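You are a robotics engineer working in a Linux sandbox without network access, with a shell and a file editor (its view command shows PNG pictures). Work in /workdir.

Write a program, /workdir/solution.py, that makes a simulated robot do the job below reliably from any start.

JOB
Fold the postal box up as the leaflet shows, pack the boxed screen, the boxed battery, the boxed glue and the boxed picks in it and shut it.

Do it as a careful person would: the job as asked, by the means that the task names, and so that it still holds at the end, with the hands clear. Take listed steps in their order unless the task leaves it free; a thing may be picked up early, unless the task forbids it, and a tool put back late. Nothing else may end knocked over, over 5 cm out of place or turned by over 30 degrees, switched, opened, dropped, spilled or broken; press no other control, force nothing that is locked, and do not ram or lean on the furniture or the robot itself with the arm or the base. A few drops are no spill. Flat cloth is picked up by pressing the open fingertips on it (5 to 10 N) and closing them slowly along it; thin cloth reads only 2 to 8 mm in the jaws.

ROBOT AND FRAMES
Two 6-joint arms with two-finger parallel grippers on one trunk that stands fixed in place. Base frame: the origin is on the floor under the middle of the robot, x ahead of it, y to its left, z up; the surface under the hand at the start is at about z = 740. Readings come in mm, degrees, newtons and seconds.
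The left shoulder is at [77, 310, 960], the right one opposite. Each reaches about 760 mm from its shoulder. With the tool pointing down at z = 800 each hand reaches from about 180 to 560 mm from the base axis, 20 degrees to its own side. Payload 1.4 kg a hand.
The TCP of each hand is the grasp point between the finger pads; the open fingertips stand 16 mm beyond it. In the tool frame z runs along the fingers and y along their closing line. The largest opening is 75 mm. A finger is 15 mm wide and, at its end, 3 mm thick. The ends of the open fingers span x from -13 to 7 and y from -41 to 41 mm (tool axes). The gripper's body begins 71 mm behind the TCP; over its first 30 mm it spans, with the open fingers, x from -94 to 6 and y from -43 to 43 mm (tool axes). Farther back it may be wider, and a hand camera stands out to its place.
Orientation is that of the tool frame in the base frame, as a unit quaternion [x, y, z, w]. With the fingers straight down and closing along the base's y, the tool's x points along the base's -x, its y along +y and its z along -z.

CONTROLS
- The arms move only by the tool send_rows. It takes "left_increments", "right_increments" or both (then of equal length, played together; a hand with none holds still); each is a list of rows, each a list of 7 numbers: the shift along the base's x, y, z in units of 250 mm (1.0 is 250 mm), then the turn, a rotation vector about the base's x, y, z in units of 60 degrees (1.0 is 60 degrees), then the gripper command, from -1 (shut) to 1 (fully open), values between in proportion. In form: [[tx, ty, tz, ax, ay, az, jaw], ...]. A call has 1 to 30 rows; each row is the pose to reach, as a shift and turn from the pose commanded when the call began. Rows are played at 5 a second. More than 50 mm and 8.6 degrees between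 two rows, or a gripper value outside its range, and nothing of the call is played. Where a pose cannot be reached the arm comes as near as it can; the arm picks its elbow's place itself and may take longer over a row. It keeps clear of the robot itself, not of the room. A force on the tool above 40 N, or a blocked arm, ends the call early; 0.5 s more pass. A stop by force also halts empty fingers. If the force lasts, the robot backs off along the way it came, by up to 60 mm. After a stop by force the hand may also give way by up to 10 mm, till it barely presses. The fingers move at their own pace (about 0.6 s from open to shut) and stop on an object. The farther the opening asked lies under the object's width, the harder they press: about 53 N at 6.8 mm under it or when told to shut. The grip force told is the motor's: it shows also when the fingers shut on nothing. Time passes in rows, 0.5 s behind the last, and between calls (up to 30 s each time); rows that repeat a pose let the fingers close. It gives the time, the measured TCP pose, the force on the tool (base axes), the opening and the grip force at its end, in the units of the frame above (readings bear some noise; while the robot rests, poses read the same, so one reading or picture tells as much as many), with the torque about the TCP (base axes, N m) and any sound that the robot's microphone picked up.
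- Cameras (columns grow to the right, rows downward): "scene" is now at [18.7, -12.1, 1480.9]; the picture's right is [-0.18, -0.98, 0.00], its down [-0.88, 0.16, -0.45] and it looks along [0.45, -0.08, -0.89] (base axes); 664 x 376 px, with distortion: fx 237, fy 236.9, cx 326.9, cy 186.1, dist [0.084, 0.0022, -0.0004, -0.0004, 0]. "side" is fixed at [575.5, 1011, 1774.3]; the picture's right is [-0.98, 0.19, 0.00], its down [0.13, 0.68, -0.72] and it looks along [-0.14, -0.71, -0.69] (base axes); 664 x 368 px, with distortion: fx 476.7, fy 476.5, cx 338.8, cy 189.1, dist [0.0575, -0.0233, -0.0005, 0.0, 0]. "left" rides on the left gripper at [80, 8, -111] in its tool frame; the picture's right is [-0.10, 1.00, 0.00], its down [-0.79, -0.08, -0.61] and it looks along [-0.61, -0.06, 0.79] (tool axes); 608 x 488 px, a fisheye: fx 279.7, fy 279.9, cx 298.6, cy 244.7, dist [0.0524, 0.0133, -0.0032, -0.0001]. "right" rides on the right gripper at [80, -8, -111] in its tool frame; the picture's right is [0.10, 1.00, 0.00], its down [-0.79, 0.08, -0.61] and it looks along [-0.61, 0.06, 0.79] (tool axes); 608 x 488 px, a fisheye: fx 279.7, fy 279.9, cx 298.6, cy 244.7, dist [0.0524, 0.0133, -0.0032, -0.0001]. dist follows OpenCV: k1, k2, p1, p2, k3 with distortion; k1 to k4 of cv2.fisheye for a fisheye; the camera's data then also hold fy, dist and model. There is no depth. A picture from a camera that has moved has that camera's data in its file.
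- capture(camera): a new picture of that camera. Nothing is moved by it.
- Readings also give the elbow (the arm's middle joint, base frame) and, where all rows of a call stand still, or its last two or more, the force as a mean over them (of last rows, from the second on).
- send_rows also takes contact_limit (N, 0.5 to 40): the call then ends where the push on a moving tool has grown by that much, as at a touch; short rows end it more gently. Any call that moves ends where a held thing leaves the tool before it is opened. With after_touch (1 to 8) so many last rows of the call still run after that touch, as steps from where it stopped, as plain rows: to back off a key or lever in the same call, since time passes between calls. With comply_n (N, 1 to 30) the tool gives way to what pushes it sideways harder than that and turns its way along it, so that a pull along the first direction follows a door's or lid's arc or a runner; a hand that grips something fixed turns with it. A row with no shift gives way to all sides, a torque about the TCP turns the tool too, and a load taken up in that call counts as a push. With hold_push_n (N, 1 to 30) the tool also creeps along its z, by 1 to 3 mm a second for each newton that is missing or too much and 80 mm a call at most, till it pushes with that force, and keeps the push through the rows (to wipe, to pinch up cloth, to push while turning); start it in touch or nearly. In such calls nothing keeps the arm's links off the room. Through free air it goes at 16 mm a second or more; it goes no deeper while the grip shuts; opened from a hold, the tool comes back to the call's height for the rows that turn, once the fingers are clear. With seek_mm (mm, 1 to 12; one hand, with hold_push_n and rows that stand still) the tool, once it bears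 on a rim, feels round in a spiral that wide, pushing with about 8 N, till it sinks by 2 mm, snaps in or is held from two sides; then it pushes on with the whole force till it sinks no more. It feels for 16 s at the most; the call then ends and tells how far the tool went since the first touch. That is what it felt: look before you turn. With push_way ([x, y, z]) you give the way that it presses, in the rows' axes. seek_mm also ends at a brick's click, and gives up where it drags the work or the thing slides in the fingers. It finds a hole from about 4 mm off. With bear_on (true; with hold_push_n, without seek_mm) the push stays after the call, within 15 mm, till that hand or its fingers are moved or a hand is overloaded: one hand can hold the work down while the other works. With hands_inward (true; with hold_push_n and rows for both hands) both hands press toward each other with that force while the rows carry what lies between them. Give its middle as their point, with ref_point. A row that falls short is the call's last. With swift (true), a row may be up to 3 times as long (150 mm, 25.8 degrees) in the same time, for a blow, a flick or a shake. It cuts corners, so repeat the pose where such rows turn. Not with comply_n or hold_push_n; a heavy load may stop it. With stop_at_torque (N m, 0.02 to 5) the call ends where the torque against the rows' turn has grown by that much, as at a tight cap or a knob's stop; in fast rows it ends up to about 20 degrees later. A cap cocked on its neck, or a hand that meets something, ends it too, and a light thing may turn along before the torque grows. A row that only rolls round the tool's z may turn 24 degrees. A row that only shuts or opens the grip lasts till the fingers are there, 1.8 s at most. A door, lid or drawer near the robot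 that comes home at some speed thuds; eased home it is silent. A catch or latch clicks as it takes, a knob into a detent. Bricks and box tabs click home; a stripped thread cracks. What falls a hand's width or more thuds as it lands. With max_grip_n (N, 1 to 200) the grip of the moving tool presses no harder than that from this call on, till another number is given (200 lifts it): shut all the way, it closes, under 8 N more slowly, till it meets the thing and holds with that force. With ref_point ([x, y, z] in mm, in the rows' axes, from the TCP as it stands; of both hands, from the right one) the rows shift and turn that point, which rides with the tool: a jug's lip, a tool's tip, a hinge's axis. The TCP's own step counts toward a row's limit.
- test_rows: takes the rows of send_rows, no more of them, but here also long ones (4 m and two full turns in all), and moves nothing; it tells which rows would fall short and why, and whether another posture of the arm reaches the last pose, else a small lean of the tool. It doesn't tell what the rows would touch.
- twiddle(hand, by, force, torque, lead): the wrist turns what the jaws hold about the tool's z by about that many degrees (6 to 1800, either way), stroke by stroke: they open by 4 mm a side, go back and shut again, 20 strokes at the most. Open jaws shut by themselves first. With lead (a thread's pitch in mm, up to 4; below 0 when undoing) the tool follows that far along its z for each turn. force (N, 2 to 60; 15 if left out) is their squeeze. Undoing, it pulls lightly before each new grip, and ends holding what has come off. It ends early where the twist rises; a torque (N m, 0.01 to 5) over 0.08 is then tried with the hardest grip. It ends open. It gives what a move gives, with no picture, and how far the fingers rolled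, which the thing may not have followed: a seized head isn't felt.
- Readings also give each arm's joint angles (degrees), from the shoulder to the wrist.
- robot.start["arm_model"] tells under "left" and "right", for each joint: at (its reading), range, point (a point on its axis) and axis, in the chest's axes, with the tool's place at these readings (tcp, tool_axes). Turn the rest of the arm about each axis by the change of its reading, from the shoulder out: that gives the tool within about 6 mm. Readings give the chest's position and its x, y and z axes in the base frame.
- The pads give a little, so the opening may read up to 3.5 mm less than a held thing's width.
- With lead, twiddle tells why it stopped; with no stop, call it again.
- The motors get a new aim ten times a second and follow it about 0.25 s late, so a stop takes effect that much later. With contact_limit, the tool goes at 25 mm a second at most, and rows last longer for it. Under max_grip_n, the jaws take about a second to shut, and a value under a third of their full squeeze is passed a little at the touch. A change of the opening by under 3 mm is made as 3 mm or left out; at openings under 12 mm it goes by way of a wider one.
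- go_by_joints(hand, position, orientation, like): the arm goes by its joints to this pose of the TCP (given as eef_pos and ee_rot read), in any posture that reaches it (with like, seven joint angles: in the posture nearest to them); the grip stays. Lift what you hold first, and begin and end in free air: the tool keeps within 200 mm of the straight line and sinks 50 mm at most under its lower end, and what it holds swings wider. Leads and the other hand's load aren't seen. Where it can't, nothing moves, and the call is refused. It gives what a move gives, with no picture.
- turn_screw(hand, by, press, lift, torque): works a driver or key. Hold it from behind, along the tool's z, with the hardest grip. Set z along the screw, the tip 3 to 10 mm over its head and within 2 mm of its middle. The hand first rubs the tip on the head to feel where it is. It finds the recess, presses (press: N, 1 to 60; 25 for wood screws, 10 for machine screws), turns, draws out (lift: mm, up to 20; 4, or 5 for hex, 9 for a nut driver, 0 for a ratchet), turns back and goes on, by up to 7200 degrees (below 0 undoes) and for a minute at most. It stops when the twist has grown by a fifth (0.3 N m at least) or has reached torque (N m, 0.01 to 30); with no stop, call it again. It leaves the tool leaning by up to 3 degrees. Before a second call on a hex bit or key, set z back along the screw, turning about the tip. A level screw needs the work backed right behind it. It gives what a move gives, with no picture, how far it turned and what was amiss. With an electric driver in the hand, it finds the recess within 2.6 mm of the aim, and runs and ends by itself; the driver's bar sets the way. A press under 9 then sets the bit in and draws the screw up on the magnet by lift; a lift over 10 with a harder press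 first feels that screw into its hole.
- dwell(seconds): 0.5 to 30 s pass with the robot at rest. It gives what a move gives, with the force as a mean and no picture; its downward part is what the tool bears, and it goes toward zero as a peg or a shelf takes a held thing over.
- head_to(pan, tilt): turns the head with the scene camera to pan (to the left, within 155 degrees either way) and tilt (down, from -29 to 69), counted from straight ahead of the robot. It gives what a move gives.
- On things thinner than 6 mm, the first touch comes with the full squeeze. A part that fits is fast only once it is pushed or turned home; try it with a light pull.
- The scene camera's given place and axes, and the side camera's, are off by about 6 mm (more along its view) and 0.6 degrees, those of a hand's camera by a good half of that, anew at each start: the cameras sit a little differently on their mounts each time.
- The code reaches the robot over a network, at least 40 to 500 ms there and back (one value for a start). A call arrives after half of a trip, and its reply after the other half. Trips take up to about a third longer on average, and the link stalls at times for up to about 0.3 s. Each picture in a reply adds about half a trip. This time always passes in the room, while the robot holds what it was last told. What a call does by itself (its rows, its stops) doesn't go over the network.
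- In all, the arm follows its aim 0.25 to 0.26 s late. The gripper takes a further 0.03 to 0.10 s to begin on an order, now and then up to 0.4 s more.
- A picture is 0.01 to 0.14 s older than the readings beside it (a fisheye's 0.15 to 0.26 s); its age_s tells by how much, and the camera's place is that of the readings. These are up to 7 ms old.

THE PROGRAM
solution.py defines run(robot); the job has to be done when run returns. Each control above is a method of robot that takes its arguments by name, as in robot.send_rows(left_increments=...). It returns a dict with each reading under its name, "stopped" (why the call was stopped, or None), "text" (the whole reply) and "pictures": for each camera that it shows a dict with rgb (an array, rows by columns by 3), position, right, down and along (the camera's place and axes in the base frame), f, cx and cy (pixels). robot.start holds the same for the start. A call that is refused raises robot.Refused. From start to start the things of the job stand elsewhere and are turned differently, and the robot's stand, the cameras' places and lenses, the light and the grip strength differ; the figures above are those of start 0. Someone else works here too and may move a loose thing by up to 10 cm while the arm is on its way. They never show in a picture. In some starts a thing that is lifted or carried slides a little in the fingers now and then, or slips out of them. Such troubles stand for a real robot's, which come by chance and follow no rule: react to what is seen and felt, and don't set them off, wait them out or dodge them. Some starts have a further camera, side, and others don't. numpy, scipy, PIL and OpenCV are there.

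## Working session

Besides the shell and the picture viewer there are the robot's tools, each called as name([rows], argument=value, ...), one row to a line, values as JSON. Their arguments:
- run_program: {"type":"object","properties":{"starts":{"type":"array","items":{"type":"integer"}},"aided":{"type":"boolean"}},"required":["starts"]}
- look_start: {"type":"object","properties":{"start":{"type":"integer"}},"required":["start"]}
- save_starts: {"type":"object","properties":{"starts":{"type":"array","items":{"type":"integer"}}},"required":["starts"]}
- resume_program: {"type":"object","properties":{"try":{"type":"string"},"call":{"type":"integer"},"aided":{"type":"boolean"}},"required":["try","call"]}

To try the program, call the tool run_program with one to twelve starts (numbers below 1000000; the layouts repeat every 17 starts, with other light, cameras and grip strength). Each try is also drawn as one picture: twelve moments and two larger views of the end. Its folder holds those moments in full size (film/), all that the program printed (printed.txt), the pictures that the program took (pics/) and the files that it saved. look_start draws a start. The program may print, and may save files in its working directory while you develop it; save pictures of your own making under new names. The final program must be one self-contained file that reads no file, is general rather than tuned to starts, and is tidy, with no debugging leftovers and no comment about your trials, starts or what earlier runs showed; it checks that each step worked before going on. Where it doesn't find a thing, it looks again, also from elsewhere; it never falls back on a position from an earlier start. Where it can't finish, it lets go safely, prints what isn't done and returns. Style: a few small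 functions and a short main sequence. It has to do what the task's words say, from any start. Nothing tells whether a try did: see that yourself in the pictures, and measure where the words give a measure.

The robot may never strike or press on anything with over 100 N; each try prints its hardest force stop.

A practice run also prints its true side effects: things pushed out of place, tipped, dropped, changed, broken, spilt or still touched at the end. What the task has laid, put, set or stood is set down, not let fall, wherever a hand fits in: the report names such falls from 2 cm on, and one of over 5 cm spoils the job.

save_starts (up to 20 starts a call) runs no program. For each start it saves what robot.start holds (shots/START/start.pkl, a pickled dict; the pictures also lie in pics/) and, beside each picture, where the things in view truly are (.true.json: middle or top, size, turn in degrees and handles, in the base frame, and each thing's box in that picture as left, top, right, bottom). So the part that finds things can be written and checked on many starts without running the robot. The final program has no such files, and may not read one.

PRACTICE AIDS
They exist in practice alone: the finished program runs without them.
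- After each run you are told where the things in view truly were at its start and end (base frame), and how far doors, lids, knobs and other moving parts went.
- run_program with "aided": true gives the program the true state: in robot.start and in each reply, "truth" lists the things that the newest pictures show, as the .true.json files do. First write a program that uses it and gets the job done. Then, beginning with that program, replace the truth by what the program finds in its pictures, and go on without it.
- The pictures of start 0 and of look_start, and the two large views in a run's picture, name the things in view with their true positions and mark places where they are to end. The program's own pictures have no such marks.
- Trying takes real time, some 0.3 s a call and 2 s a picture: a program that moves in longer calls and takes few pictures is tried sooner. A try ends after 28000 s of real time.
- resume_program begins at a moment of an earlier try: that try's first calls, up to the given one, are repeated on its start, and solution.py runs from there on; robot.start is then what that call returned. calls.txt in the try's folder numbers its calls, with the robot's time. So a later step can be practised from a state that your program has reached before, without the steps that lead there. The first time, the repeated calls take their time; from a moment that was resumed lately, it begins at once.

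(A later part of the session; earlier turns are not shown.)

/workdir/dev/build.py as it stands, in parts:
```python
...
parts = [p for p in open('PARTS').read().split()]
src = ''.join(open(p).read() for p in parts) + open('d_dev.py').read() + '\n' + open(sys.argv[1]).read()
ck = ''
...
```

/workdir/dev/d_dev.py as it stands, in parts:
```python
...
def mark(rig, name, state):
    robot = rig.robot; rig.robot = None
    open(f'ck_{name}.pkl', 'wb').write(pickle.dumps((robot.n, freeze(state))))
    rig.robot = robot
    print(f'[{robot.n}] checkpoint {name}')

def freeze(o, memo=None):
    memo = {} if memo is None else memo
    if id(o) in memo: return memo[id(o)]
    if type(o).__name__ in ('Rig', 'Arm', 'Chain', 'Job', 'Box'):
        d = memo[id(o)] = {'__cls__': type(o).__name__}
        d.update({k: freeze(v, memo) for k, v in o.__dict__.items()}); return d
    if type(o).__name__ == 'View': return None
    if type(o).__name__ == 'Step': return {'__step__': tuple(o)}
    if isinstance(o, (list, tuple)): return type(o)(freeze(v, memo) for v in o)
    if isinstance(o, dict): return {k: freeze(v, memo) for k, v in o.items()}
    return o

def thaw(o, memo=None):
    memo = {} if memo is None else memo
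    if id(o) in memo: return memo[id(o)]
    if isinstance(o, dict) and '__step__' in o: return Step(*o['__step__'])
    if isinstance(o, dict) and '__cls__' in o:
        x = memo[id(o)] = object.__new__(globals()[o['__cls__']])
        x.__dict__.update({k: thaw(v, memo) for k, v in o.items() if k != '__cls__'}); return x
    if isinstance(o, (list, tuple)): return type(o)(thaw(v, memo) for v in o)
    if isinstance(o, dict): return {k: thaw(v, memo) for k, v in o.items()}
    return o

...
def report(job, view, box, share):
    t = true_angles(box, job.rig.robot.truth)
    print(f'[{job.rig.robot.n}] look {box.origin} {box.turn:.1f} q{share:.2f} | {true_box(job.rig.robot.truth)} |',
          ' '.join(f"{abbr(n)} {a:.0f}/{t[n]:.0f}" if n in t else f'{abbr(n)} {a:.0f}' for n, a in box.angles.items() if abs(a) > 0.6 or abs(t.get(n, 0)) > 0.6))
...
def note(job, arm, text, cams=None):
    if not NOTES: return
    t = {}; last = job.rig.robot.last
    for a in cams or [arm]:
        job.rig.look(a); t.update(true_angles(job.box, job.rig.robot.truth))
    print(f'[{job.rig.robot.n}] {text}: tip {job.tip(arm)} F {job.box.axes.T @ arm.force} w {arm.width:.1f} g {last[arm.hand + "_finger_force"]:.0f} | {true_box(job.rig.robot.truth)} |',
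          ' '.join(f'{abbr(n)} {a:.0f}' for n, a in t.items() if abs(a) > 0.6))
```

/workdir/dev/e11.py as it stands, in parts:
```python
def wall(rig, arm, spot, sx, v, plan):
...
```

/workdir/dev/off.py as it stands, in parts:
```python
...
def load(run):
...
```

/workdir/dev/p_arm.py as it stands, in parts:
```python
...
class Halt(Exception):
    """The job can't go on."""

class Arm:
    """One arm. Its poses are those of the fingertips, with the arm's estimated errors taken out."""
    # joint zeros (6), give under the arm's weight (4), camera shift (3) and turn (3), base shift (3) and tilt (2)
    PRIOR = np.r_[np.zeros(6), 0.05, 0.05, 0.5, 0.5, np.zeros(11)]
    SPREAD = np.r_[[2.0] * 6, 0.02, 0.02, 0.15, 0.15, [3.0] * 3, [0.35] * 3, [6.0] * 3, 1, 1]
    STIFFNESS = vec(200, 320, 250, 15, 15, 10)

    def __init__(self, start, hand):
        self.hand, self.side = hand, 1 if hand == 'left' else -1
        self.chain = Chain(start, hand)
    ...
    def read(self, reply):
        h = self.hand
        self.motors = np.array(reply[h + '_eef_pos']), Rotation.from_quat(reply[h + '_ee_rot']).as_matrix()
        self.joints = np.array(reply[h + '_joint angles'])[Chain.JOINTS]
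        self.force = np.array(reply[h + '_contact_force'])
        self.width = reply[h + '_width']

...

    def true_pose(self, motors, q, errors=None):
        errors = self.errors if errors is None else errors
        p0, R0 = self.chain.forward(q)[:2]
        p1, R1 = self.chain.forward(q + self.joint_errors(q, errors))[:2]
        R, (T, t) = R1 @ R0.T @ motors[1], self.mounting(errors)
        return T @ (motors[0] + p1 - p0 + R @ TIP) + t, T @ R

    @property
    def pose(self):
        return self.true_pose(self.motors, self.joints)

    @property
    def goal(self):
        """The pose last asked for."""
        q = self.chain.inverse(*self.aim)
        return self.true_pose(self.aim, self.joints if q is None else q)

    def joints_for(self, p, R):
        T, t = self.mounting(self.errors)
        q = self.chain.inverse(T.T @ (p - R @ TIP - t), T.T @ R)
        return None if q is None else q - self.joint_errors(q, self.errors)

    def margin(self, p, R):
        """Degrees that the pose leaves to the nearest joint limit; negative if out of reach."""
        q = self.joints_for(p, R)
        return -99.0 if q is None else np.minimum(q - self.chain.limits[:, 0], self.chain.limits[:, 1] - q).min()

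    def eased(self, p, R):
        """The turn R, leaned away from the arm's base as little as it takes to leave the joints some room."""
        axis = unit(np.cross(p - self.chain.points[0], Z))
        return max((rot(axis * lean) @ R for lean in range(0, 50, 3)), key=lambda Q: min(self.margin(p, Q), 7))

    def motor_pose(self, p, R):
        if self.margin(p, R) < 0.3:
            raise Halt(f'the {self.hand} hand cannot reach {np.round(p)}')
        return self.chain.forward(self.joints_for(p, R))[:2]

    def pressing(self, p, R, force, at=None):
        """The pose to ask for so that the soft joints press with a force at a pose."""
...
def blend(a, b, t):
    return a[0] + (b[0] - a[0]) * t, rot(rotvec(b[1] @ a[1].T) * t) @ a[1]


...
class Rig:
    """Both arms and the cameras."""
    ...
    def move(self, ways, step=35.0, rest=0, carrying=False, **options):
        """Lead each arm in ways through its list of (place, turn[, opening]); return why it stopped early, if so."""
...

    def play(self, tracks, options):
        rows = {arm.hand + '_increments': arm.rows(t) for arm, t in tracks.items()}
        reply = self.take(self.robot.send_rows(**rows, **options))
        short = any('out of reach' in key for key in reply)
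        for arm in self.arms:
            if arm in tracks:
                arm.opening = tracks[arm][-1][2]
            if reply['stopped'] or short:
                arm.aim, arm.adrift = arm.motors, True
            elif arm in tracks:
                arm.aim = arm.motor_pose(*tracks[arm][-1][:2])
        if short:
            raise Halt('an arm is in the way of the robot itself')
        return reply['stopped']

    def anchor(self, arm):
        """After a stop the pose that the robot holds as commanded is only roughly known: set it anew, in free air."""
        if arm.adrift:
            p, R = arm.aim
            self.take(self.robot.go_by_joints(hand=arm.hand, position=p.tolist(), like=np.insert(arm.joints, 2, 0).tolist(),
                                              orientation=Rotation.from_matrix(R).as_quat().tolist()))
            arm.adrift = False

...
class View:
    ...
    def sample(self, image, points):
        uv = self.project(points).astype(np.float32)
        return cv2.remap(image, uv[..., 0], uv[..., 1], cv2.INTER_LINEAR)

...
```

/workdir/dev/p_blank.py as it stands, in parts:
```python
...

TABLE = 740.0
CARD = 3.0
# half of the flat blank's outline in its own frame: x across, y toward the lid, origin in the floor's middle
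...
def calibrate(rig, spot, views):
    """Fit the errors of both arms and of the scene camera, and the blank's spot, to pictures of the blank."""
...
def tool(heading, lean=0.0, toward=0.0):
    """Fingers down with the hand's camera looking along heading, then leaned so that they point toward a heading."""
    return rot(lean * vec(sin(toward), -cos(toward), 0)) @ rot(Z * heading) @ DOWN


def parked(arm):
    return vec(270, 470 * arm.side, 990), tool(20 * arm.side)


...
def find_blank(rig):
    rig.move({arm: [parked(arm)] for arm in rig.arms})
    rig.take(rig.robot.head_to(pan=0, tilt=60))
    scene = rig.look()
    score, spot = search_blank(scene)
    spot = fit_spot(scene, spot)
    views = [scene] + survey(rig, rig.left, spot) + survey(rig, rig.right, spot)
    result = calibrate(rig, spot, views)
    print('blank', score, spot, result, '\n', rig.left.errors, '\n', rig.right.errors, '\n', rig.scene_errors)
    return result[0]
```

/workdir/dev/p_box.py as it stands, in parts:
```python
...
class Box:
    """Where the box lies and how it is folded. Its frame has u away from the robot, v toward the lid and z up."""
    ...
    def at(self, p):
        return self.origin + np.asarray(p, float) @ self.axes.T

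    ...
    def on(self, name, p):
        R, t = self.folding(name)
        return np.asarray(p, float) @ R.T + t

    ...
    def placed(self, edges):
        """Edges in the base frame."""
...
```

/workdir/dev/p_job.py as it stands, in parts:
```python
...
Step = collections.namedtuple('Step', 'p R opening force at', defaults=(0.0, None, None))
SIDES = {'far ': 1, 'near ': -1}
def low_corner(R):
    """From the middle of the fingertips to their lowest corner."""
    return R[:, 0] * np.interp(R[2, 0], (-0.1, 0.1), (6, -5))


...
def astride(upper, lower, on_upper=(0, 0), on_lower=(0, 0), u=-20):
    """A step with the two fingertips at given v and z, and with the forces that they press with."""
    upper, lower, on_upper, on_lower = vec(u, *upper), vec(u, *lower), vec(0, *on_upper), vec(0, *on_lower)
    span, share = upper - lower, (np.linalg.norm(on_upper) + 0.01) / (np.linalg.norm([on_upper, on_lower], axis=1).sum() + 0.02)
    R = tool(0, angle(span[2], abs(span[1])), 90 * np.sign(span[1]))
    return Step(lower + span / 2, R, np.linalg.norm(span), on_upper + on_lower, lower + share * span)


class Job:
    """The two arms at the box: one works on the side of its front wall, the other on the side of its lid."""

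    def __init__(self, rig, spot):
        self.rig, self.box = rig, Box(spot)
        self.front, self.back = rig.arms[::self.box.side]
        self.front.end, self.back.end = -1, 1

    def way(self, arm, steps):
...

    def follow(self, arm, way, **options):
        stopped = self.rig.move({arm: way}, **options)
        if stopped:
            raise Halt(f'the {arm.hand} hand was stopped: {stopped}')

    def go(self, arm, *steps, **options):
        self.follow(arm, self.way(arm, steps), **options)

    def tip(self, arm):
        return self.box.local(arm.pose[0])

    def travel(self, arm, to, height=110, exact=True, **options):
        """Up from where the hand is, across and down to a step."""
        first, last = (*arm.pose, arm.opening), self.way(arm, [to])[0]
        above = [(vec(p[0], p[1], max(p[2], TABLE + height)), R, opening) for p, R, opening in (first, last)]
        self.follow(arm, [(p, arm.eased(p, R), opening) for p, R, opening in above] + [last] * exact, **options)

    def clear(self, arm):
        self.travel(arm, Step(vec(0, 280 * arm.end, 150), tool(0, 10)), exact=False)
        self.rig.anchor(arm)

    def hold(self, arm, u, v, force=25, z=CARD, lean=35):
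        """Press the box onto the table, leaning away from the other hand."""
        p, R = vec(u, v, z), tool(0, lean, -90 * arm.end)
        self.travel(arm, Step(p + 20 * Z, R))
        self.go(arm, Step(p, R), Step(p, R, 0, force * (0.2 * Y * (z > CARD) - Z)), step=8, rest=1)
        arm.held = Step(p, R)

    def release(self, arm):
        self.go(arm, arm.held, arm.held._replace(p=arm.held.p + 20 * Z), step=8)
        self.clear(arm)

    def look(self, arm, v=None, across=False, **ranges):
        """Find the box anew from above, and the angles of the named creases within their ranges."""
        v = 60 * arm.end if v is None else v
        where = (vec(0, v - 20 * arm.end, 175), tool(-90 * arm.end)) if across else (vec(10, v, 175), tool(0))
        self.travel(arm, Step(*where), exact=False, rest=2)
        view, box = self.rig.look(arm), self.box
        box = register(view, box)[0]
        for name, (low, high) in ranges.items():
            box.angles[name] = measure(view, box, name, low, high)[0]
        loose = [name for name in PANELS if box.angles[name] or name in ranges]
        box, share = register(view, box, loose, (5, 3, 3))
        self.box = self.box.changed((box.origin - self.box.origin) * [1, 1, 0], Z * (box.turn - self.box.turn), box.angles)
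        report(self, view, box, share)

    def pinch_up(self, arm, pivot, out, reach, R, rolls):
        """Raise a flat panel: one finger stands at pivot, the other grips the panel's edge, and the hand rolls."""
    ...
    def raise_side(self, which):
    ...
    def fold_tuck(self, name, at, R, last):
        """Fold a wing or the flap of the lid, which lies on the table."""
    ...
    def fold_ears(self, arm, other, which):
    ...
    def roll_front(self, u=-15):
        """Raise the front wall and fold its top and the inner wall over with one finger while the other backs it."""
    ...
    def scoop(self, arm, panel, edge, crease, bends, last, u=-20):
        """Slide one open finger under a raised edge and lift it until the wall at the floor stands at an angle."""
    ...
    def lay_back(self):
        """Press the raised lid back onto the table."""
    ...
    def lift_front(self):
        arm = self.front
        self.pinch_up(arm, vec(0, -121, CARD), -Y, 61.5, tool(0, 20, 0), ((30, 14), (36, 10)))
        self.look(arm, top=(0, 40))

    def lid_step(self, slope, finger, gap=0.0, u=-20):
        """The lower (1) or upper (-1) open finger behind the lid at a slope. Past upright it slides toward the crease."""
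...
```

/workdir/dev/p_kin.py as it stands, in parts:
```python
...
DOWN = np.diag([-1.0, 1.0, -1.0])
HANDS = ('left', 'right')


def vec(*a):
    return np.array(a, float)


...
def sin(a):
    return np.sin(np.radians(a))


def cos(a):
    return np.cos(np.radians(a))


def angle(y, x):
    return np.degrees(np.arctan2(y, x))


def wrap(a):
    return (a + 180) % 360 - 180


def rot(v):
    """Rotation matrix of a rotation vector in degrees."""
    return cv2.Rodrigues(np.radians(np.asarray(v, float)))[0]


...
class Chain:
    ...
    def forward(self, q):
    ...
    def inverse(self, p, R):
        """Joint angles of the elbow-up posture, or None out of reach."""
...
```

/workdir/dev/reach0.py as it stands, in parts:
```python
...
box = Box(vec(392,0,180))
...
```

View /tmp/a.png

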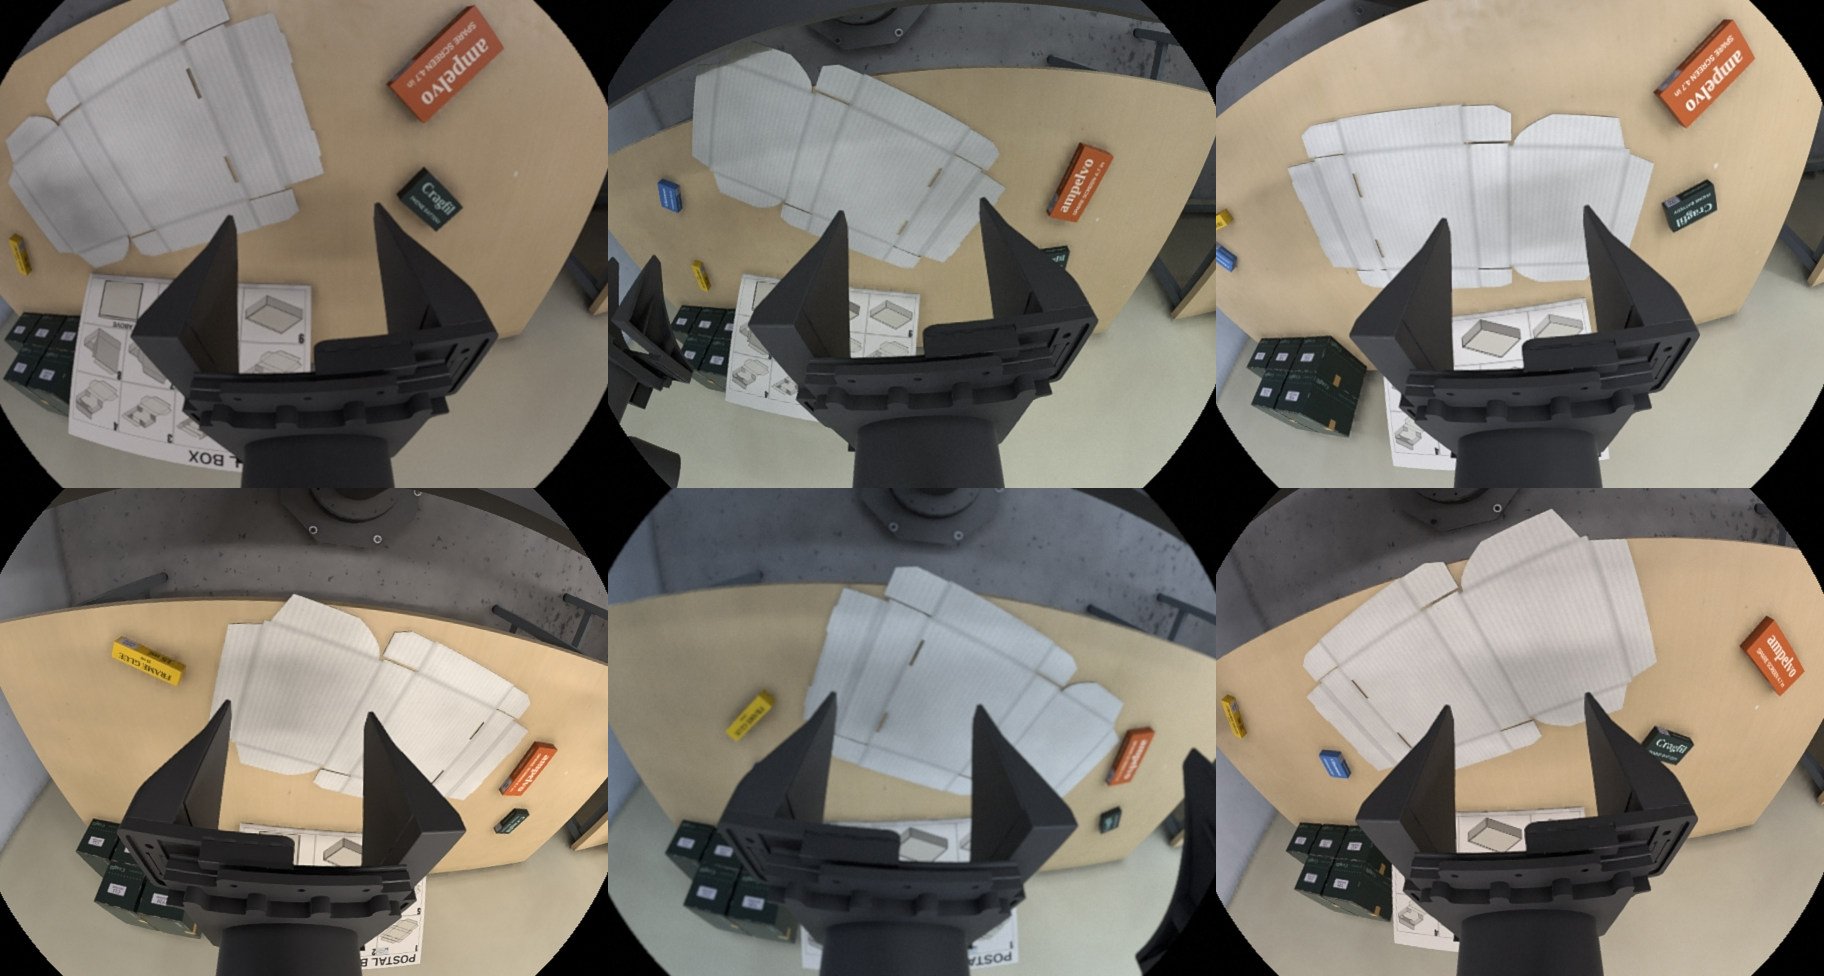

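```bash
cd /workdir/dev; cat devbot.py | head -60; python3 - <<'E'
import pickle,glob,json
for r in sorted(glob.glob('/workdir/runs/04[5-9]*')):
    for e in pickle.load(open(r+'/views.pkl','rb')):
        l=[t for t in e['truth'] or [] if 'leaflet' in t['name']]
        if l: print(r,e['n'],l); break
for s in range(17):
    for f in glob.glob(f'/workdir/shots/{s}/pics/*.true.json'):
        d=json.load(open(f))
        for t in (d if isinstance(d,list) else d.get('things',d.get('truth'))):
            if not t['name'].startswith(('boxed','postal box')) or 'leaf' in t['name']: print(s,t)
print(glob.glob('/workdir/shots/*/pics/000_side.png'))
E
```

```text
import pickle, json
np.set_printoptions(precision=1, suppress=True, linewidth=200)
class Bot:
    def __init__(s, robot):
        s.r = robot; s.last = robot.start
        s.cmd = {h: s.pose(h) for h in HANDS}
        s.jaw = {'left': 1.0, 'right': 1.0}
        s.ch = {h: Chain(robot.start, h) for h in HANDS}
        s.log = []
    def pose(s, h):
        return np.array(s.last[h + '_eef_pos'], float), Rotation.from_quat(s.last[h + '_ee_rot']).as_matrix()
    def rows(s, h, p, R, jaw, n):
        p0, R0 = s.cmd[h]
        rv = rotvec(R @ R0.T)
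        return [list((p - p0) * (i + 1) / n / 250) + list(rv * (i + 1) / n / 60) + [jaw] for i in range(n)]
    def ok(s, h, p, R):
        p0, R0 = s.cmd[h]; rv = rotvec(R @ R0.T)
        return min(s.ch[h].margin(p0 + (p - p0)*t, rot(rv*t) @ R0) for t in np.linspace(0.1, 1, 10))
    def move(s, step=40, hold=0, **kw):
        tg = {h: kw.pop(h) for h in HANDS if h in kw}
        n = 1
        for h, t in tg.items():
            p0, R0 = s.cmd[h]
            n = max(n, int(np.ceil(np.linalg.norm(np.array(t[0]) - p0) / step)), int(np.ceil(np.linalg.norm(rotvec(t[1] @ R0.T)) / 8)))
        args = {}
        for h, t in tg.items():
            if len(t) > 2: s.jaw[h] = t[2]
            r = s.rows(h, np.array(t[0], float), t[1], s.jaw[h], n)
            args[h + '_increments'] = r + [r[-1]] * hold
        s.last = s.r.send_rows(**args, **kw)
        for h, t in tg.items(): s.cmd[h] = (np.array(t[0], float), t[1])
        for h in tg:
            p, R = s.pose(h)
            print(h, 'cmd', s.cmd[h][0], 'err', p - s.cmd[h][0], 'rot', rotvec(R @ s.cmd[h][1].T), 'F', s.last[h + '_contact_force'], s.last['stopped'], 'n', n, 't', s.last['t'])
        return s.last
    def cap(s, c):
        r = s.r.capture(camera=c)
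        s.log.append(dict(cam=c, pic=r['pictures'][c], truth=r.get('truth'), read={k: v for k, v in s.last.items() if k not in ('pictures', 'text', 'truth')}))
        return r
['/workdir/shots/3/pics/000_side.png', '/workdir/shots/8/pics/000_side.png', '/workdir/shots/5/pics/000_side.png', '/workdir/shots/9/pics/000_side.png', '/workdir/shots/2/pics/000_side.png', '/workdir/shots/11/pics/000_side.png', '/workdir/shots/13/pics/000_side.png', '/workdir/shots/6/pics/000_side.png', '/workdir/shots/14/pics/000_side.png', '/workdir/shots/7/pics/000_side.png', '/workdir/shots/0/pics/000_side.png', '/workdir/shots/10/pics/000_side.png', '/workdir/shots/15/pics/000_side.png', '/workdir/shots/12/pics/000_side.png', '/workdir/shots/16/pics/000_side.png', '/workdir/shots/4/pics/000_side.png', '/workdir/shots/1/pics/000_side.png']
```

View /workdir/start0/pics/000_side.png

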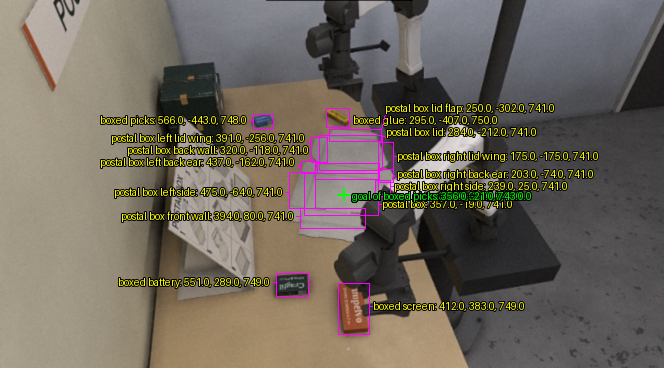

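```bash
cd /workdir/dev; cat > t7.py <<'E'
from off import *
np.set_printoptions(precision=2)
for run in ('008_start3','041_start3','048_start3'):
    rig,V=load(run)
    for v in V[:14]:
        L=np.log(cv2.GaussianBlur(v.rgb.astype(np.float32),(0,0),1.5)+1).reshape(-1,3)
        L=L[L[:,1]>np.percentile(L[:,1],80)-0.4]
        c=np.c_[L[:,0]-L[:,1],L[:,2]-L[:,1]]; w=c[:,0]-c[:,1]
        a,b=(w>0.2)&(w<0.55),(w<0.12)
        print(run[:3],v.n,v.arm and v.arm.hand[0],'wood',np.median(c[a],0),f'{np.exp(np.median(L[a,1])):.0f}','card',np.median(c[b],0),f'{np.exp(np.median(L[b,1])):.0f}')
E
python3 t7.py 2>/dev/null
```

```text
008 3 None wood [ 0.06 -0.19] 162 card [-0.04 -0.06] 177
008 5 l wood [ 0.02 -0.18] 161 card [-0.08  0.01] 223
008 7 l wood [ 0.02 -0.27] 203 card [-0.09  0.  ] 242
008 9 l wood [ 0.02 -0.28] 187 card [-0.1   0.05] 227
008 11 l wood [ 0.02 -0.31] 190 card [-0.1   0.05] 228
008 13 l wood [ 0.2  -0.19] 181 card [-0.1   0.02] 240
008 15 l wood [ 0.02 -0.28] 201 card [-0.08  0.  ] 240
008 17 l wood [ 0.14 -0.2 ] 190 card [-0.08 -0.  ] 238
008 19 l wood [ 0.02 -0.18] 187 card [-0.07  0.  ] 248
008 22 r wood [ 0.07 -0.19] 149 card [-0.04  0.01] 179
008 24 r wood [ 0.07 -0.18] 159 card [-0.04  0.01] 177
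008 26 r wood [ 0.08 -0.19] 162 card [-0.04  0.01] 182
008 28 r wood [ 0.07 -0.19] 192 card [-0.03  0.01] 205
008 30 r wood [ 0.07 -0.19] 193 card [-0.04  0.01] 212
041 218 r wood [ 0.07 -0.19] 136 card [-0.04  0.02] 170
041 223 r wood [ 0.07 -0.19] 121 card [-0.04  0.02] 143
041 227 r wood [ 0.07 -0.2 ] 136 card [-0.04  0.01] 177
041 233 r wood [ 0.06 -0.16] 155 card [-0.03  0.01] 203
041 235 r wood [ 0.07 -0.18] 136 card [-0.02 -0.06] 185
041 237 r wood [ 0.07 -0.19] 148 card [-0.02 -0.07] 197
041 239 r wood [ 0.08 -0.2 ] 133 card [-0.02 -0.06] 173
041 241 r wood [ 0.07 -0.19] 128 card [-0.02 -0.07] 177
041 244 r wood [ 0.07 -0.19] 141 card [-0.04  0.02] 167
041 246 r wood [ 0.07 -0.19] 142 card [-0.04  0.02] 175
041 251 r wood [ 0.07 -0.2 ] 125 card [-0.04  0.01] 162
048 366 r wood [ 0.07 -0.19] 141 card [-0.02  0.01] 189
048 367 l wood [ 0.03 -0.18] 143 card [-0.08 -0.02] 214
048 369 r wood [ 0.07 -0.18] 139 card [-0.02  0.  ] 195
048 370 l wood [ 0.03 -0.18] 147 card [-0.07 -0.02] 217
048 372 l wood [ 0.02 -0.19] 167 card [-0.08 -0.02] 225
048 373 l wood [ 0.02 -0.18] 177 card [-0.06 -0.  ] 239
048 375 l wood [ 0.02 -0.18] 152 card [-0.09 -0.  ] 220
048 377 l wood [ 0.02 -0.18] 165 card [-0.08 -0.  ] 241
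048 379 l wood [ 0.02 -0.18] 165 card [-0.07 -0.  ] 243
048 381 l wood [ 0.02 -0.18] 150 card [-0.09 -0.01] 226
048 383 l wood [ 0.03 -0.17] 159 card [-0.08 -0.01] 231
048 385 l wood [ 0.03 -0.17] 163 card [-0.05 -0.  ] 244
048 387 l wood [ 0.03 -0.17] 149 card [-0.09 -0.02] 216
048 388 r wood [ 0.07 -0.18] 143 card [-0.03  0.01] 199
```

```bash
cd /workdir/dev; mkdir -p old; mv e[0-9].py e1[0-9].py e2[0-9].py errm*.py base0.py cam0.py kin0.py kp0.py reach0.py tips0.py devbot.py old/; cp p_job.py old/p_job_050.py
cat > p_item.py <<'E'


# ---------------------------------------------------------------- seeing the four small boxes

# length, width and height; colour against the card's; place in the postal box as u, v and turn
Item = collections.namedtuple('Item', 'name size tint place')
ITEMS = (Item('screen', (132, 59, 18), (0.5, -0.38), (22, 38, 0)),
         Item('battery', (82, 52, 18), (-0.17, -0.04), (48, -27, 0)),
         Item('glue', (100, 24, 20), (0.17, -1.0), (-68, 5, 90)),
         Item('picks', (62, 45, 17), (-0.33, 0.4), (-24.5, -30, 90)))
OTHER_TINTS = ((0, 0.03), (0.11, -0.22), (0.2, -0.42))


def radius(item):
    return np.hypot(*item.size[:2]) / 2


def corners(item, spot):
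    """An item's corners when it lies at spot, which holds its foot's x, y and z and its turn."""
    signs = np.array([(a, b, c) for c in (0, 1) for a in (-0.5, 0.5) for b in (-0.5, 0.5)])
    return signs * item.size @ rot(Z * spot[3]).T + spot[:3]


def tints(view):
    logs = np.log(cv2.GaussianBlur(view.rgb.astype(np.float32), (0, 0), 1.0) + 1)
    return logs[..., ::2] - logs[..., 1:2]


def card_tint(views, spot):
    """The colour in which one camera shows the flat blank."""
    grid = placed(np.stack(np.broadcast_arrays(np.arange(-80, 80, 8.)[:, None], np.arange(-60, 260, 8.), CARD), -1), spot)
    seen = [v.sample(tints(v), grid)[(v.sample(v.blue, grid) > 60) & (v.sample(v.rgb, grid).max(2) < 245)] for v in views]
    return np.median(np.concatenate(seen), 0)


def item_mask(view, item):
    tint = tints(view) - view.arm.white
    known = np.array([item.tint, *OTHER_TINTS, *(other.tint for other in ITEMS if other is not item)], np.float32)
    mask = np.linalg.norm(tint[:, :, None] - known, axis=3).argmin(2) == 0
    green = view.rgb[..., 1]
    mask &= (green > 12) & (green < np.percentile(green, 85) * (0.55 if item.name == 'battery' else 9))
    mask = cv2.morphologyEx(mask.astype(np.float32), cv2.MORPH_OPEN, np.ones((2, 2)))
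    return cv2.morphologyEx(mask, cv2.MORPH_CLOSE, np.ones((5, 5)))


def find_item(view, item, near, half=130, res=0.7):
    """The best match for an item that rests at near's height: how many mm its outline is off, and its spot."""
    x, y = (c + np.arange(-half, half, res) for c in near[:2])
    top, eye = near[2] + item.size[2], view.place
    mask = view.sample(item_mask(view, item), np.stack(np.broadcast_arrays(x[:, None], y, top), -1)) > 0.5
    ways = np.stack([cos(np.arange(0, 360, 10)), sin(np.arange(0, 360, 10))])
    best = (np.inf, None)
    for contour in cv2.findContours(mask.astype(np.uint8), cv2.RETR_EXTERNAL, cv2.CHAIN_APPROX_SIMPLE)[0]:
        hull = (cv2.convexHull(contour)[:, 0, ::-1] * res + [x[0], y[0]]).astype(np.float32)
        if not 0.5 < cv2.contourArea(hull) / item.size[0] / item.size[1] < 2.5:
            continue

        def misses(s):
            c = corners(item, vec(s[0], s[1], near[2], s[2])) - eye
            outline = (eye + c * (top - eye[2]) / c[:, 2:])[:, :2]
            return np.r_[(outline @ ways).max(0) + s[3] - (hull @ ways).max(0), s[3]]

        middle, sides, turn = cv2.minAreaRect(hull)
        fit = least_squares(misses, [*middle, turn + 90 * (sides[0] < sides[1]), 0], loss='soft_l1')
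        miss = np.sqrt(np.mean(fit.fun ** 2))
        if miss < best[0]:
            best = miss, vec(*fit.x[:2], near[2], fit.x[2])
    return best
E
python3 - <<'E'
s=open('p_arm.py').read()
s=s.replace('''    def eased(self, p, R):
''','''    def bearing(self, p):
        return angle(*(p - self.chain.points[0])[1::-1])

    def eased(self, p, R):
''')
s=s.replace('''    def play(self, tracks, options):''','''    def follow(self, ways, **options):
        stopped = self.move(ways, **options)
        if stopped:
            raise (Slipped if 'left the tool' in stopped else Halt)(stopped)

    def travel(self, arm, to, height=110, exact=True, **options):
        """Up from where the hand is, across and down to a pose; the hand turns the way its joints allow."""
        ends = [(vec(p[0], p[1], max(p[2], TABLE + height)), R) for p, R in (arm.pose, to[:2])]
        first, last = ((p, arm.eased(p, R)) for p, R in ends)
        q = [arm.chain.inverse(*arm.motor_pose(*pose)) for pose in (first, last)]
        between = [(blend(first, last, t)[0], arm.chain.forward(q[0] + (q[1] - q[0]) * t)[1]) for t in (1 / 3, 2 / 3)]
        across = [(p, arm.eased(p, R)) for p, R in between] if np.abs(q[1] - q[0]).max() > 50 else []
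        way = [(*first, arm.opening), *across, (*last, *to[2:])]
        self.follow({arm: way + [to] * exact}, **options)

    def play(self, tracks, options):''')
s=s.replace('''class Arm:
''','''class Slipped(Halt):
    """What the hand held is gone."""


class Arm:
''')
s=s.replace("HANDS = ('left', 'right')\n","HANDS = ('left', 'right')\nTABLE = 740.0\n")
open('p_arm.py','w').write(s)
s=open('p_kin.py').read().replace("HANDS = ('left', 'right')\n","HANDS = ('left', 'right')\nTABLE = 740.0\n"); open('p_kin.py','w').write(s)
s=open('p_blank.py').read().replace("TABLE = 740.0\n","")
s=s.replace('''    result = calibrate(rig, spot, views)
    print('blank', score, spot, result, '\\n', rig.left.errors, '\\n', rig.right.errors, '\\n', rig.scene_errors)
    return result[0]''','''    rough = spot
    spot, scatter = calibrate(rig, spot, views)
    for arm in rig.arms:
        arm.white = card_tint([v for v in views if v.arm is arm], spot)
    log('blank', f'{score:.2f}', rough, spot, len(scatter), scatter, (rig.left.white * 100).round(), (rig.right.white * 100).round())
    return spot''')
open('p_blank.py','w').write(s)

s=open('p_job.py').read()
i,j=s.index('    def follow(self, arm, way'),s.index('    def clear(self, arm):')
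s=s[:i]+'''    def go(self, arm, *steps, **options):
        self.rig.follow({arm: self.way(arm, steps)}, **options)

    def together(self, *pairs, **options):
        """Both hands through pairs of steps, the front hand's first."""
        self.rig.follow({arm: self.way(arm, steps) for arm, steps in zip((self.front, self.back), zip(*pairs))}, **options)

    def tip(self, arm):
        return self.box.local(arm.pose[0])

    def travel(self, arm, to, height=110, **options):
        self.rig.travel(arm, self.way(arm, [to])[0], height, **options)

'''+s[j:]
s=s.replace('''    def clear(self, arm):
        self.travel(arm, Step(vec(0, 280 * arm.end, 150), tool(0, 10)), exact=False)''','''    @property
    def headroom(self):
        return max(110, self.box.on('flap', (0, 324, 0))[2] + 30)

    def clear(self, arm):
        height = self.headroom if arm is self.back else 110
        self.travel(arm, Step(vec(0, 280 * arm.end, max(height, 150)), tool(0, 10)), height, exact=False)''')
s+='''
    def fold_front(self):
        self.lift_front()
        self.clear(self.front)
        self.hold(self.back, -25, 15)
        self.scoop(self.front, 'inner', -182.5, 'front', dict(top=14, inner=6), 88)
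        self.box.angles['front'] = 49
        self.roll_front()
        self.clear(self.front)
        self.release(self.back)
        self.box.angles.update({'front': 90, 'top': 94, 'inner': 85})
        self.box.angles.update({side + part: 90 for side in SIDES for part in ('side', 'front ear')})
        self.look(self.front)
        self.clear(self.front)

    def raise_back(self):
        arm = self.back
        self.pinch_up(arm, vec(0, 274, CARD), Y, 50, tool(0, 20, 0), ((19, 14), (33, 10)))
        self.look(arm, 240, flap=(0, 40))
        self.clear(arm)
        self.hold(self.front, -25, 10, 15, lean=30)
        self.scoop(arm, 'flap', 324, 'back', dict(lid=14, flap=self.box.angles['flap']), 91)
        note(self, arm, 'up')
        self.box.angles['back'] = 47
        self.lay_back()
        self.box.angles['back'] = 4
        self.clear(arm)
        self.release(self.front)
        self.look(arm, 200, back=(0, 30), flap=(0, 40))

    def lift_lid(self):
        arm = self.back
        self.clear(arm)
        self.hold(self.front, -25, 10, 15, lean=30)
        under = self.lid_step(7, 1, 12)
        start = under._replace(p=under.p + 36 * Y)
        self.travel(arm, start._replace(p=start.p + 15 * Z), 130)
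        self.go(arm, start, under, step=5, rest=1)
        self.go(arm, *[self.lid_step(s, 1) for s in np.linspace(5, 110, 15)], step=10, rest=2)
        note(self, arm, 'lid up')
        back = [self.lid_step(s, 1, 3) for s in np.linspace(110, 42, 8)]
        self.go(arm, *back, back[-1]._replace(p=back[-1].p + vec(0, 50, 20)), step=15)
        self.box.angles.update(back=41, lid=7)
        self.clear(arm)
        self.release(self.front)
        self.look(self.front, 0, back=(30, 60), lid=(-4, 16))
        self.clear(self.front)

    def lower_lid(self):
        """Push the lid over till it is a third open, and stay on it with the other finger behind the back wall."""
        self.hold(self.front, -15, -66, 15, 48, 50)
        first = self.box.angles['back'] + self.box.angles['lid']
        start = self.lid_step(first, -1, 25)
        self.travel(self.back, start._replace(p=start.p + 30 * Y), 200)
        self.go(self.back, start, *[self.lid_step(s, -1) for s in np.linspace(first, 140, 24)], step=10, rest=2)
        self.go(self.back, at_rear(45, 4.5, 2), at_rear(45, 4.5), step=5, rest=2)
        held, away = self.front.held, vec(-20, -135, 80)
        self.go(self.front, held, held._replace(p=held.p + vec(0, -15, 12)), held._replace(p=away), Step(away + 70 * Z, held.R, 50), step=12, rest=2)
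        self.box.angles.update(back=90, lid=55)
        self.see(self.front, lid=(40, 70))

    def tuck_flap(self):
        """One finger bends the flap in and draws it down behind the inner wall; the other keeps it at its distance."""
        v, z = self.box.on('flap', (0, 307, 0))[1:]
        self.go(self.front, *[astride((v + dv, z + dz), (v + dv - 22, z + dz - 60)) for dv, dz in ((-45, 25), (0, 15), (0, 0))], step=10, rest=2)
        self.together((astride((-69, 110), (-91, 50), (1.5, -1.5)), at_rear(44, 1.5, 1.5)),
                      (astride((-65, 100), (-88, 40), (2.5, -1)), at_rear(42, 1.5, 2.5)),
                      (astride((-59.5, 95), (-82.8, 37), (3.5, -1), (3, 0)), at_rear(38, 1.5, 6)),
                      (astride((-60.5, 84), (-82.8, 34), (3.5, -1), (3, -1)), at_rear(33, 1.5, 6)),
                      (astride((-62.5, 70), (-82.8, 31), (3.5, -1), (3, -1)), at_rear(28, 2, 6)),
                      (astride((-65.5, 54), (-82.8, 28), (3.5, -2), (3, -1)), at_rear(22, 3, 6)), step=7, rest=2)
        note(self, self.front, 'tucked')
        free = astride((-85, 58), (-100, 32))
        self.together((free, at_rear(16, 6)), step=4, rest=2)
        top = at_rear(12, off=5)
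        self.go(self.back, at_rear(10, 12, off=5), step=4, rest=4)
        self.together((free._replace(p=free.p - 20 * Y), top), (free._replace(p=free.p + vec(0, -50, 70)), top._replace(p=top.p + 70 * Z)), step=10)

    def shut(self):
        self.lower_lid()
        self.tuck_flap()
        self.box.angles.update(back=88, lid=94, flap=85)
        self.clear(self.back)
        self.look(self.front, -40, lid=(70, 98))
        self.clear(self.front)
'''
s=s.replace('''class Job:''','''def at_rear(lean, press=0.0, push=0.0, off=0.0):
    """A step with one fingertip pressing on the lid and the other pushing on the back wall."""
    lower = vec(84 + off, 35)
    return astride(lower + 75 * vec(-cos(lean), sin(lean)), lower, (0, -press), (-push, 0))


class Job:''',1)
s=s.replace('''        self.travel(arm, Step(*where), exact=False, rest=2)
        view, box''','''        self.travel(arm, Step(*where), exact=False, rest=2)
        self.see(arm, **ranges)

    def see(self, arm, **ranges):
        view, box''')
s=s.replace('''        report(self, view, box, share)
''','''        report(self, view, box, share)
        return view
''')
open('p_job.py','w').write(s)
E
cat > p_pack.py <<'E'


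# ---------------------------------------------------------------- moving things

WORK = vec(388, 0)


def slide(rig, paths, press):
    """Draw something flat over the table under the shut fingertips; paths holds each arm's points and its turn."""
    ways = {}
    for arm, (points, R) in paths.items():
        turns = [arm.eased(p + 15 * Z, R) for p in points]
        poses = [(p - low_corner(Q), Q) for p, Q in zip(points, turns)]
        pulls = [0.35 * d / (np.linalg.norm(d) + 0.3) for d in np.gradient(points, axis=0)]
        rig.travel(arm, (poses[0][0] + 15 * Z, poses[0][1], 0), 70, max_grip_n=40)
        drawn = [arm.pressing(*pose, press * (pull - Z)) for pose, pull in zip(poses, pulls)]
        ways[arm] = [poses[0], arm.pressing(*poses[0], -press * Z), *drawn, arm.pressing(*poses[-1], -press * Z),
                     poses[-1], (poses[-1][0] + 20 * Z, poses[-1][1])]
    rig.follow(ways, step=8)


def between(first, last, n):
    """Spots on the way from one to another; their last number is a turn."""
    last = np.r_[last[:-1], first[-1] + wrap(last[-1] - first[-1])]
    return np.linspace(first, last, n)


def peer(rig, arm, p, distance=105, height=70):
    """Bring a hand's camera to look at a point."""
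    heading = arm.bearing(p)
    poses = [(p - R @ vec(30, 0, distance), R) for R in (tool(heading, lean, heading) for lean in range(0, 61, 4))]
    rig.travel(arm, (*max(poses, key=lambda pose: min(arm.margin(*pose), 7)), 75), height, rest=2)


class Packer:
    """Finds the items, keeps them out of the way and puts them into the box."""

    def __init__(self, job):
        self.job, self.rig, self.spots = job, job.rig, {}

    def arm_for(self, spot):
        return self.rig.left if spot[1] > 0 else self.rig.right

    def away(self, arm):
        self.rig.travel(arm, parked(arm), self.job.headroom)
        self.rig.anchor(arm)

    def scan(self, wanted):
        """Look over the table from above till the wanted items are found."""
        wanted = list(wanted)
        for arm in self.rig.arms:
            for x, y in ((380, 380), (620, 380), (450, 560), (300, 500), (560, 220), (340, 150)):
                if not any(item.hand == arm.hand for item in wanted):
                    break
                near = vec(x, y * arm.side, TABLE)
                peer(self.rig, arm, near, 250, self.job.headroom)
                view = self.rig.look(arm)
                for item in list(wanted):
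                    miss, spot = find_item(view, item, near, 300, 1.5)
                    report_item(self, 'scan', item, miss, spot)
                    if miss < 3:
                        self.spots[item] = spot
                        wanted.remove(item)
        if wanted:
            raise Halt(f'the boxed {wanted[0].name} is not to be found')

    def locate(self, arm, item):
        """Look closely at an item, and search for it if it is not where it was."""
        for _ in range(4):
            near = self.spots[item]
            peer(self.rig, arm, near[:3] + item.size[2] * Z)
            miss, spot = find_item(self.rig.look(arm), item, near, 190)
            report_item(self, 'close', item, miss, spot)
            if miss < 2 and np.linalg.norm((spot - near)[:2]) < 30:
                self.spots[item] = spot
                return spot
            if miss < 6:
                self.spots[item] = spot
            else:
                self.scan([item])
        raise Halt(f'the boxed {item.name} is not seen clearly')

    def grips(self, arm, item, spots):
        """Hand poses that hold an item the same way at each of its spots, or None."""
        for lean in (0, 6, 12, 18, 24, -6, -12, -18):
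            poses = []
            for s in spots:
                turns = [tool(h, lean, h) for h in (s[3], s[3] + 180)]
                options = [(s[:3] + (item.size[2] - 11) * Z - low_corner(R) * Z, R) for R in turns]
                poses.append(max(options, key=lambda o: min(arm.margin(*o), arm.margin(o[0] + 55 * Z, o[1]))))
            if all(arm.margin(p + z * Z, R) > 4 for p, R in poses for z in (0, 55)):
                return poses

    def pick(self, arm, item, pose):
        (p, R), width = pose, item.size[1]
        self.rig.travel(arm, (p + 25 * Z, R, min(width + 24, 75)), 50)
        self.rig.follow({arm: [pose]}, step=8, rest=1)
        self.rig.follow({arm: [(p, R, 0)]}, rest=6, max_grip_n=14)
        log(f'[{self.rig.robot.n}] grip {item.name} w {arm.width} err', arm.pose[0] - p)
        if not width - 5 < arm.width < width + 2.5:
            raise Slipped('the fingers missed')

    def put(self, arm, item, pose):
        (p, R), opening = pose, item.size[1] + 6
        self.rig.follow({arm: [(p + 25 * Z, R)]}, step=15, carrying=True)
        self.rig.follow({arm: [pose, arm.pressing(p, R, -2 * Z)]}, step=6, rest=1, carrying=True)
        log(f'[{self.rig.robot.n}] put {item.name} w {arm.width} err', arm.pose[0] - p, arm.force)
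        self.rig.follow({arm: [(p, R, opening)] * 4 + [(p + 25 * Z, R), (p + 55 * Z, R)]}, step=10)

    def free_spot(self, arm, item, blanks):
        """The nearest place in easy reach where an item is out of the way."""
        spot, r = self.spots[item], radius(item)

        def free(s):
            local = [(corners(item, s) - placed(np.zeros(3), b)) @ rot(Z * b[2]) for b in blanks]
            room = [(165, -205, 345)] * (len(blanks) - 1) + [(175, -290, 435)]
            off = all(c[:, 0].min() > u or c[:, 0].max() < -u or c[:, 1].max() < v0 or c[:, 1].min() > v1 for c, (u, v0, v1) in zip(local, room))
            return off and self.grips(arm, item, [s])

        if free(spot):
            return None
        options = [vec(x, y * arm.side, TABLE, 0) for x in range(345, 500, 15) for y in range(320, 520, 15)]
        options.sort(key=lambda s: np.linalg.norm((s - spot)[:2]))
        others = [(radius(other), s) for other, s in self.spots.items() if other is not item]
        for s in options:
            if all(np.linalg.norm((s - at)[:2]) > r + size for size, at in others) and free(s):
                return s
        raise Halt(f'there is no room for the boxed {item.name}')

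    def draw_near(self, arm, item):
        """Slide an item that lies too far off toward the arm, past the others."""
        spot = self.spots[item]
        others = [(radius(other), s) for other, s in self.spots.items() if other is not item]

        def cost(goal):
            path = np.linspace(spot[:3], goal, 12)[3:]
            crowding = sum(np.clip(size + radius(item) - np.linalg.norm((path - s[:3])[:, :2], axis=1), 0, None).max() for size, s in others)
            return np.linalg.norm(goal - spot[:3]) + 8 * crowding

        base = arm.chain.points[0] * [1, 1, 0] + TABLE * Z
        goal = min((base + r * vec(cos(a), arm.side * sin(a), 0) for a in range(-4, 36, 3) for r in (440, 470, 500)), key=cost)
        slide(self.rig, {arm: (np.linspace(spot[:3], goal, 12) + item.size[2] * Z, tool(arm.bearing(goal)))}, 6)
        self.spots[item] = np.r_[goal, spot[3]]

    def make_room(self, blanks):
        self.scan(ITEMS)
        for item in sorted(ITEMS, key=lambda item: self.spots[item][0]):
            arm = self.arm_for(self.spots[item])
            for _ in range(5):
                spot = self.locate(arm, item)
                if not self.grips(arm, item, [spot]):
                    self.draw_near(arm, item)
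                    continue
                goal = self.free_spot(arm, item, blanks)
                if goal is None:
                    break
                try:
                    here, there = self.grips(arm, item, [spot, goal])
                    self.pick(arm, item, here)
                    self.rig.travel(arm, (there[0] + 28 * Z, there[1]), 38, carrying=True)
                    self.spots[item] = goal
                    self.put(arm, item, there)
                except Slipped as trouble:
                    log('slipped', trouble)
        for arm in self.rig.arms:
            self.away(arm)

    def place_for(self, item):
        u, v, turn = item.place
        return np.r_[self.job.box.at((u, v, CARD)), self.job.box.turn + turn]

    def pack(self, item):
        arm = self.arm_for(self.spots[item])
        height = self.job.headroom if arm is self.job.back else 70
        for _ in range(5):
            spot = self.locate(arm, item)
            goal = self.place_for(item)
            if np.linalg.norm((spot - goal)[:2]) < 8:
                break
            try:
                here, there = self.grips(arm, item, [spot, goal])
                self.pick(arm, item, here)
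                self.rig.travel(arm, (there[0] + 90 * Z, arm.eased(there[0] + 90 * Z, there[1])), height, rest=2, carrying=True)
                self.job.see(arm)
                self.spots[item] = goal = self.place_for(item)
                there = self.grips(arm, item, [spot, goal])[1]
                self.rig.follow({arm: [(there[0] + 55 * Z, there[1])]}, step=15, carrying=True)
                self.put(arm, item, there)
            except Slipped as trouble:
                log('slipped', trouble)
        self.away(arm)


def centre_blank(job, blanks):
    """Slide the blank with both hands to where they reach all of it."""
    rig = job.rig
    for _ in range(3):
        job.look(job.front)
        job.clear(job.front)
        spot = vec(*job.box.origin[:2], job.box.turn + 90 * (1 + job.box.side))
        if np.linalg.norm(spot[:2] - WORK) < 7 and abs(job.box.turn) < 2:
            return
        path = between(spot, blanks[-1], 14)
        slide(rig, {arm: (np.array([placed(vec(50 * job.box.side, v, CARD), s) for s in path]), tool(0, 22, -90 * arm.side))
                    for arm, v in ((job.front, -70), (job.back, 170))}, 14)
        job.box = Box(blanks[-1])
        job.clear(job.back)
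E
python3 - <<'E'
s=open('p_item.py').read()
s=s.replace("'name size tint place'","'name hand size tint place'")
for n,h in (('screen','left'),('battery','left'),('glue','right'),('picks','right')): s=s.replace(f"Item('{n}', ",f"Item('{n}', '{h}', ")
open('p_item.py','w').write(s)
s=open('d_dev.py').read()
s=s.replace("('Rig', 'Arm', 'Chain', 'Job', 'Box')","('Rig', 'Arm', 'Chain', 'Job', 'Box', 'Packer')")
s=s.replace("    if isinstance(o, (list, tuple)): return type(o)(freeze(","    if type(o).__name__ == 'Item': return '@' + o.name\n    if isinstance(o, (list, tuple)): return type(o)(freeze(")
s=s.replace("return {k: freeze(v, memo) for k, v in o.items()}\n    return o","return {freeze(k): freeze(v, memo) for k, v in o.items()}\n    return o")
s=s.replace("    if isinstance(o, (list, tuple)): return type(o)(thaw(","    if isinstance(o, str) and o[:1] == '@': return next(i for i in ITEMS if i.name == o[1:])\n    if isinstance(o, (list, tuple)): return type(o)(thaw(")
s=s.replace("return {k: thaw(v, memo) for k, v in o.items()}\n    return o","return {thaw(k): thaw(v, memo) for k, v in o.items()}\n    return o")
s+='''
def log(*a): print(*a, flush=True)
def report_item(packer, tag, item, miss, spot):
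    t = [t for t in packer.rig.robot.truth or [] if t['name'] == 'boxed ' + item.name]
    if spot is None and not t: return
    print(f'[{packer.rig.robot.n}] {tag} {item.name} miss {miss:.1f} {spot} |', t and f"{t[0]['centre']} {wrap(2 * (t[0]['yaw'] + 90)) / 2} t{t[0]['tilt']}")
'''
open('d_dev.py','w').write(s)
E
echo p_kin.py p_arm.py p_blank.py p_box.py p_see.py p_item.py p_job.py p_pack.py > PARTS
cat > full.py <<'E'
def main(robot, state):
    if state:
        first, job, packer = state; rig = job.rig; rig.robot = robot
    else:
        rig = Rig(robot); first = 0
        job = Job(rig, find_blank(rig)); packer = Packer(job)
    spot = vec(*job.box.origin[:2], job.box.turn + 90 * (1 + job.box.side))
    blanks = between(spot, vec(*WORK, 90 * (1 + job.box.side)), 5)
    F, B = job.front, job.back
    stages = [('room', lambda: packer.make_room(blanks)),
              ('centre', lambda: centre_blank(job, blanks)),
              ('far', lambda: job.raise_side('far ')),
              ('near', lambda: job.raise_side('near ')),
              ('fears', lambda: job.fold_ears(F, B, 'front ear')),
              ('bears', lambda: (job.fold_ears(B, F, 'back ear'), job.clear(B))),
              ('front', job.fold_front),
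              ('back', job.raise_back),
              ('fwing', lambda: job.fold_tuck('far wing', vec(97, 225, 0), tool(-90, 15, -90), 160)),
              ('nwing', lambda: job.fold_tuck('near wing', vec(-97, 225, 0), tool(-90, 15, -90), 160)),
              ('flap', lambda: job.fold_tuck('flap', vec(0, 283, 0), tool(0, 15, 0), 98)),
              ('lift', job.lift_lid),
              *[(item.name, functools.partial(packer.pack, item)) for item in ITEMS],
              ('shut', job.shut)]
    for k, (name, stage) in list(enumerate(stages))[first:]:
        mark(rig, name, (k, job, packer))
        if name == globals().get('UNTIL'): return
        stage()
    print('DONE', robot.last['t'])
E
(cat full.py; echo "UNTIL='far'") > e32.py; python3 build.py e32.py
```

```text
(no output)
```

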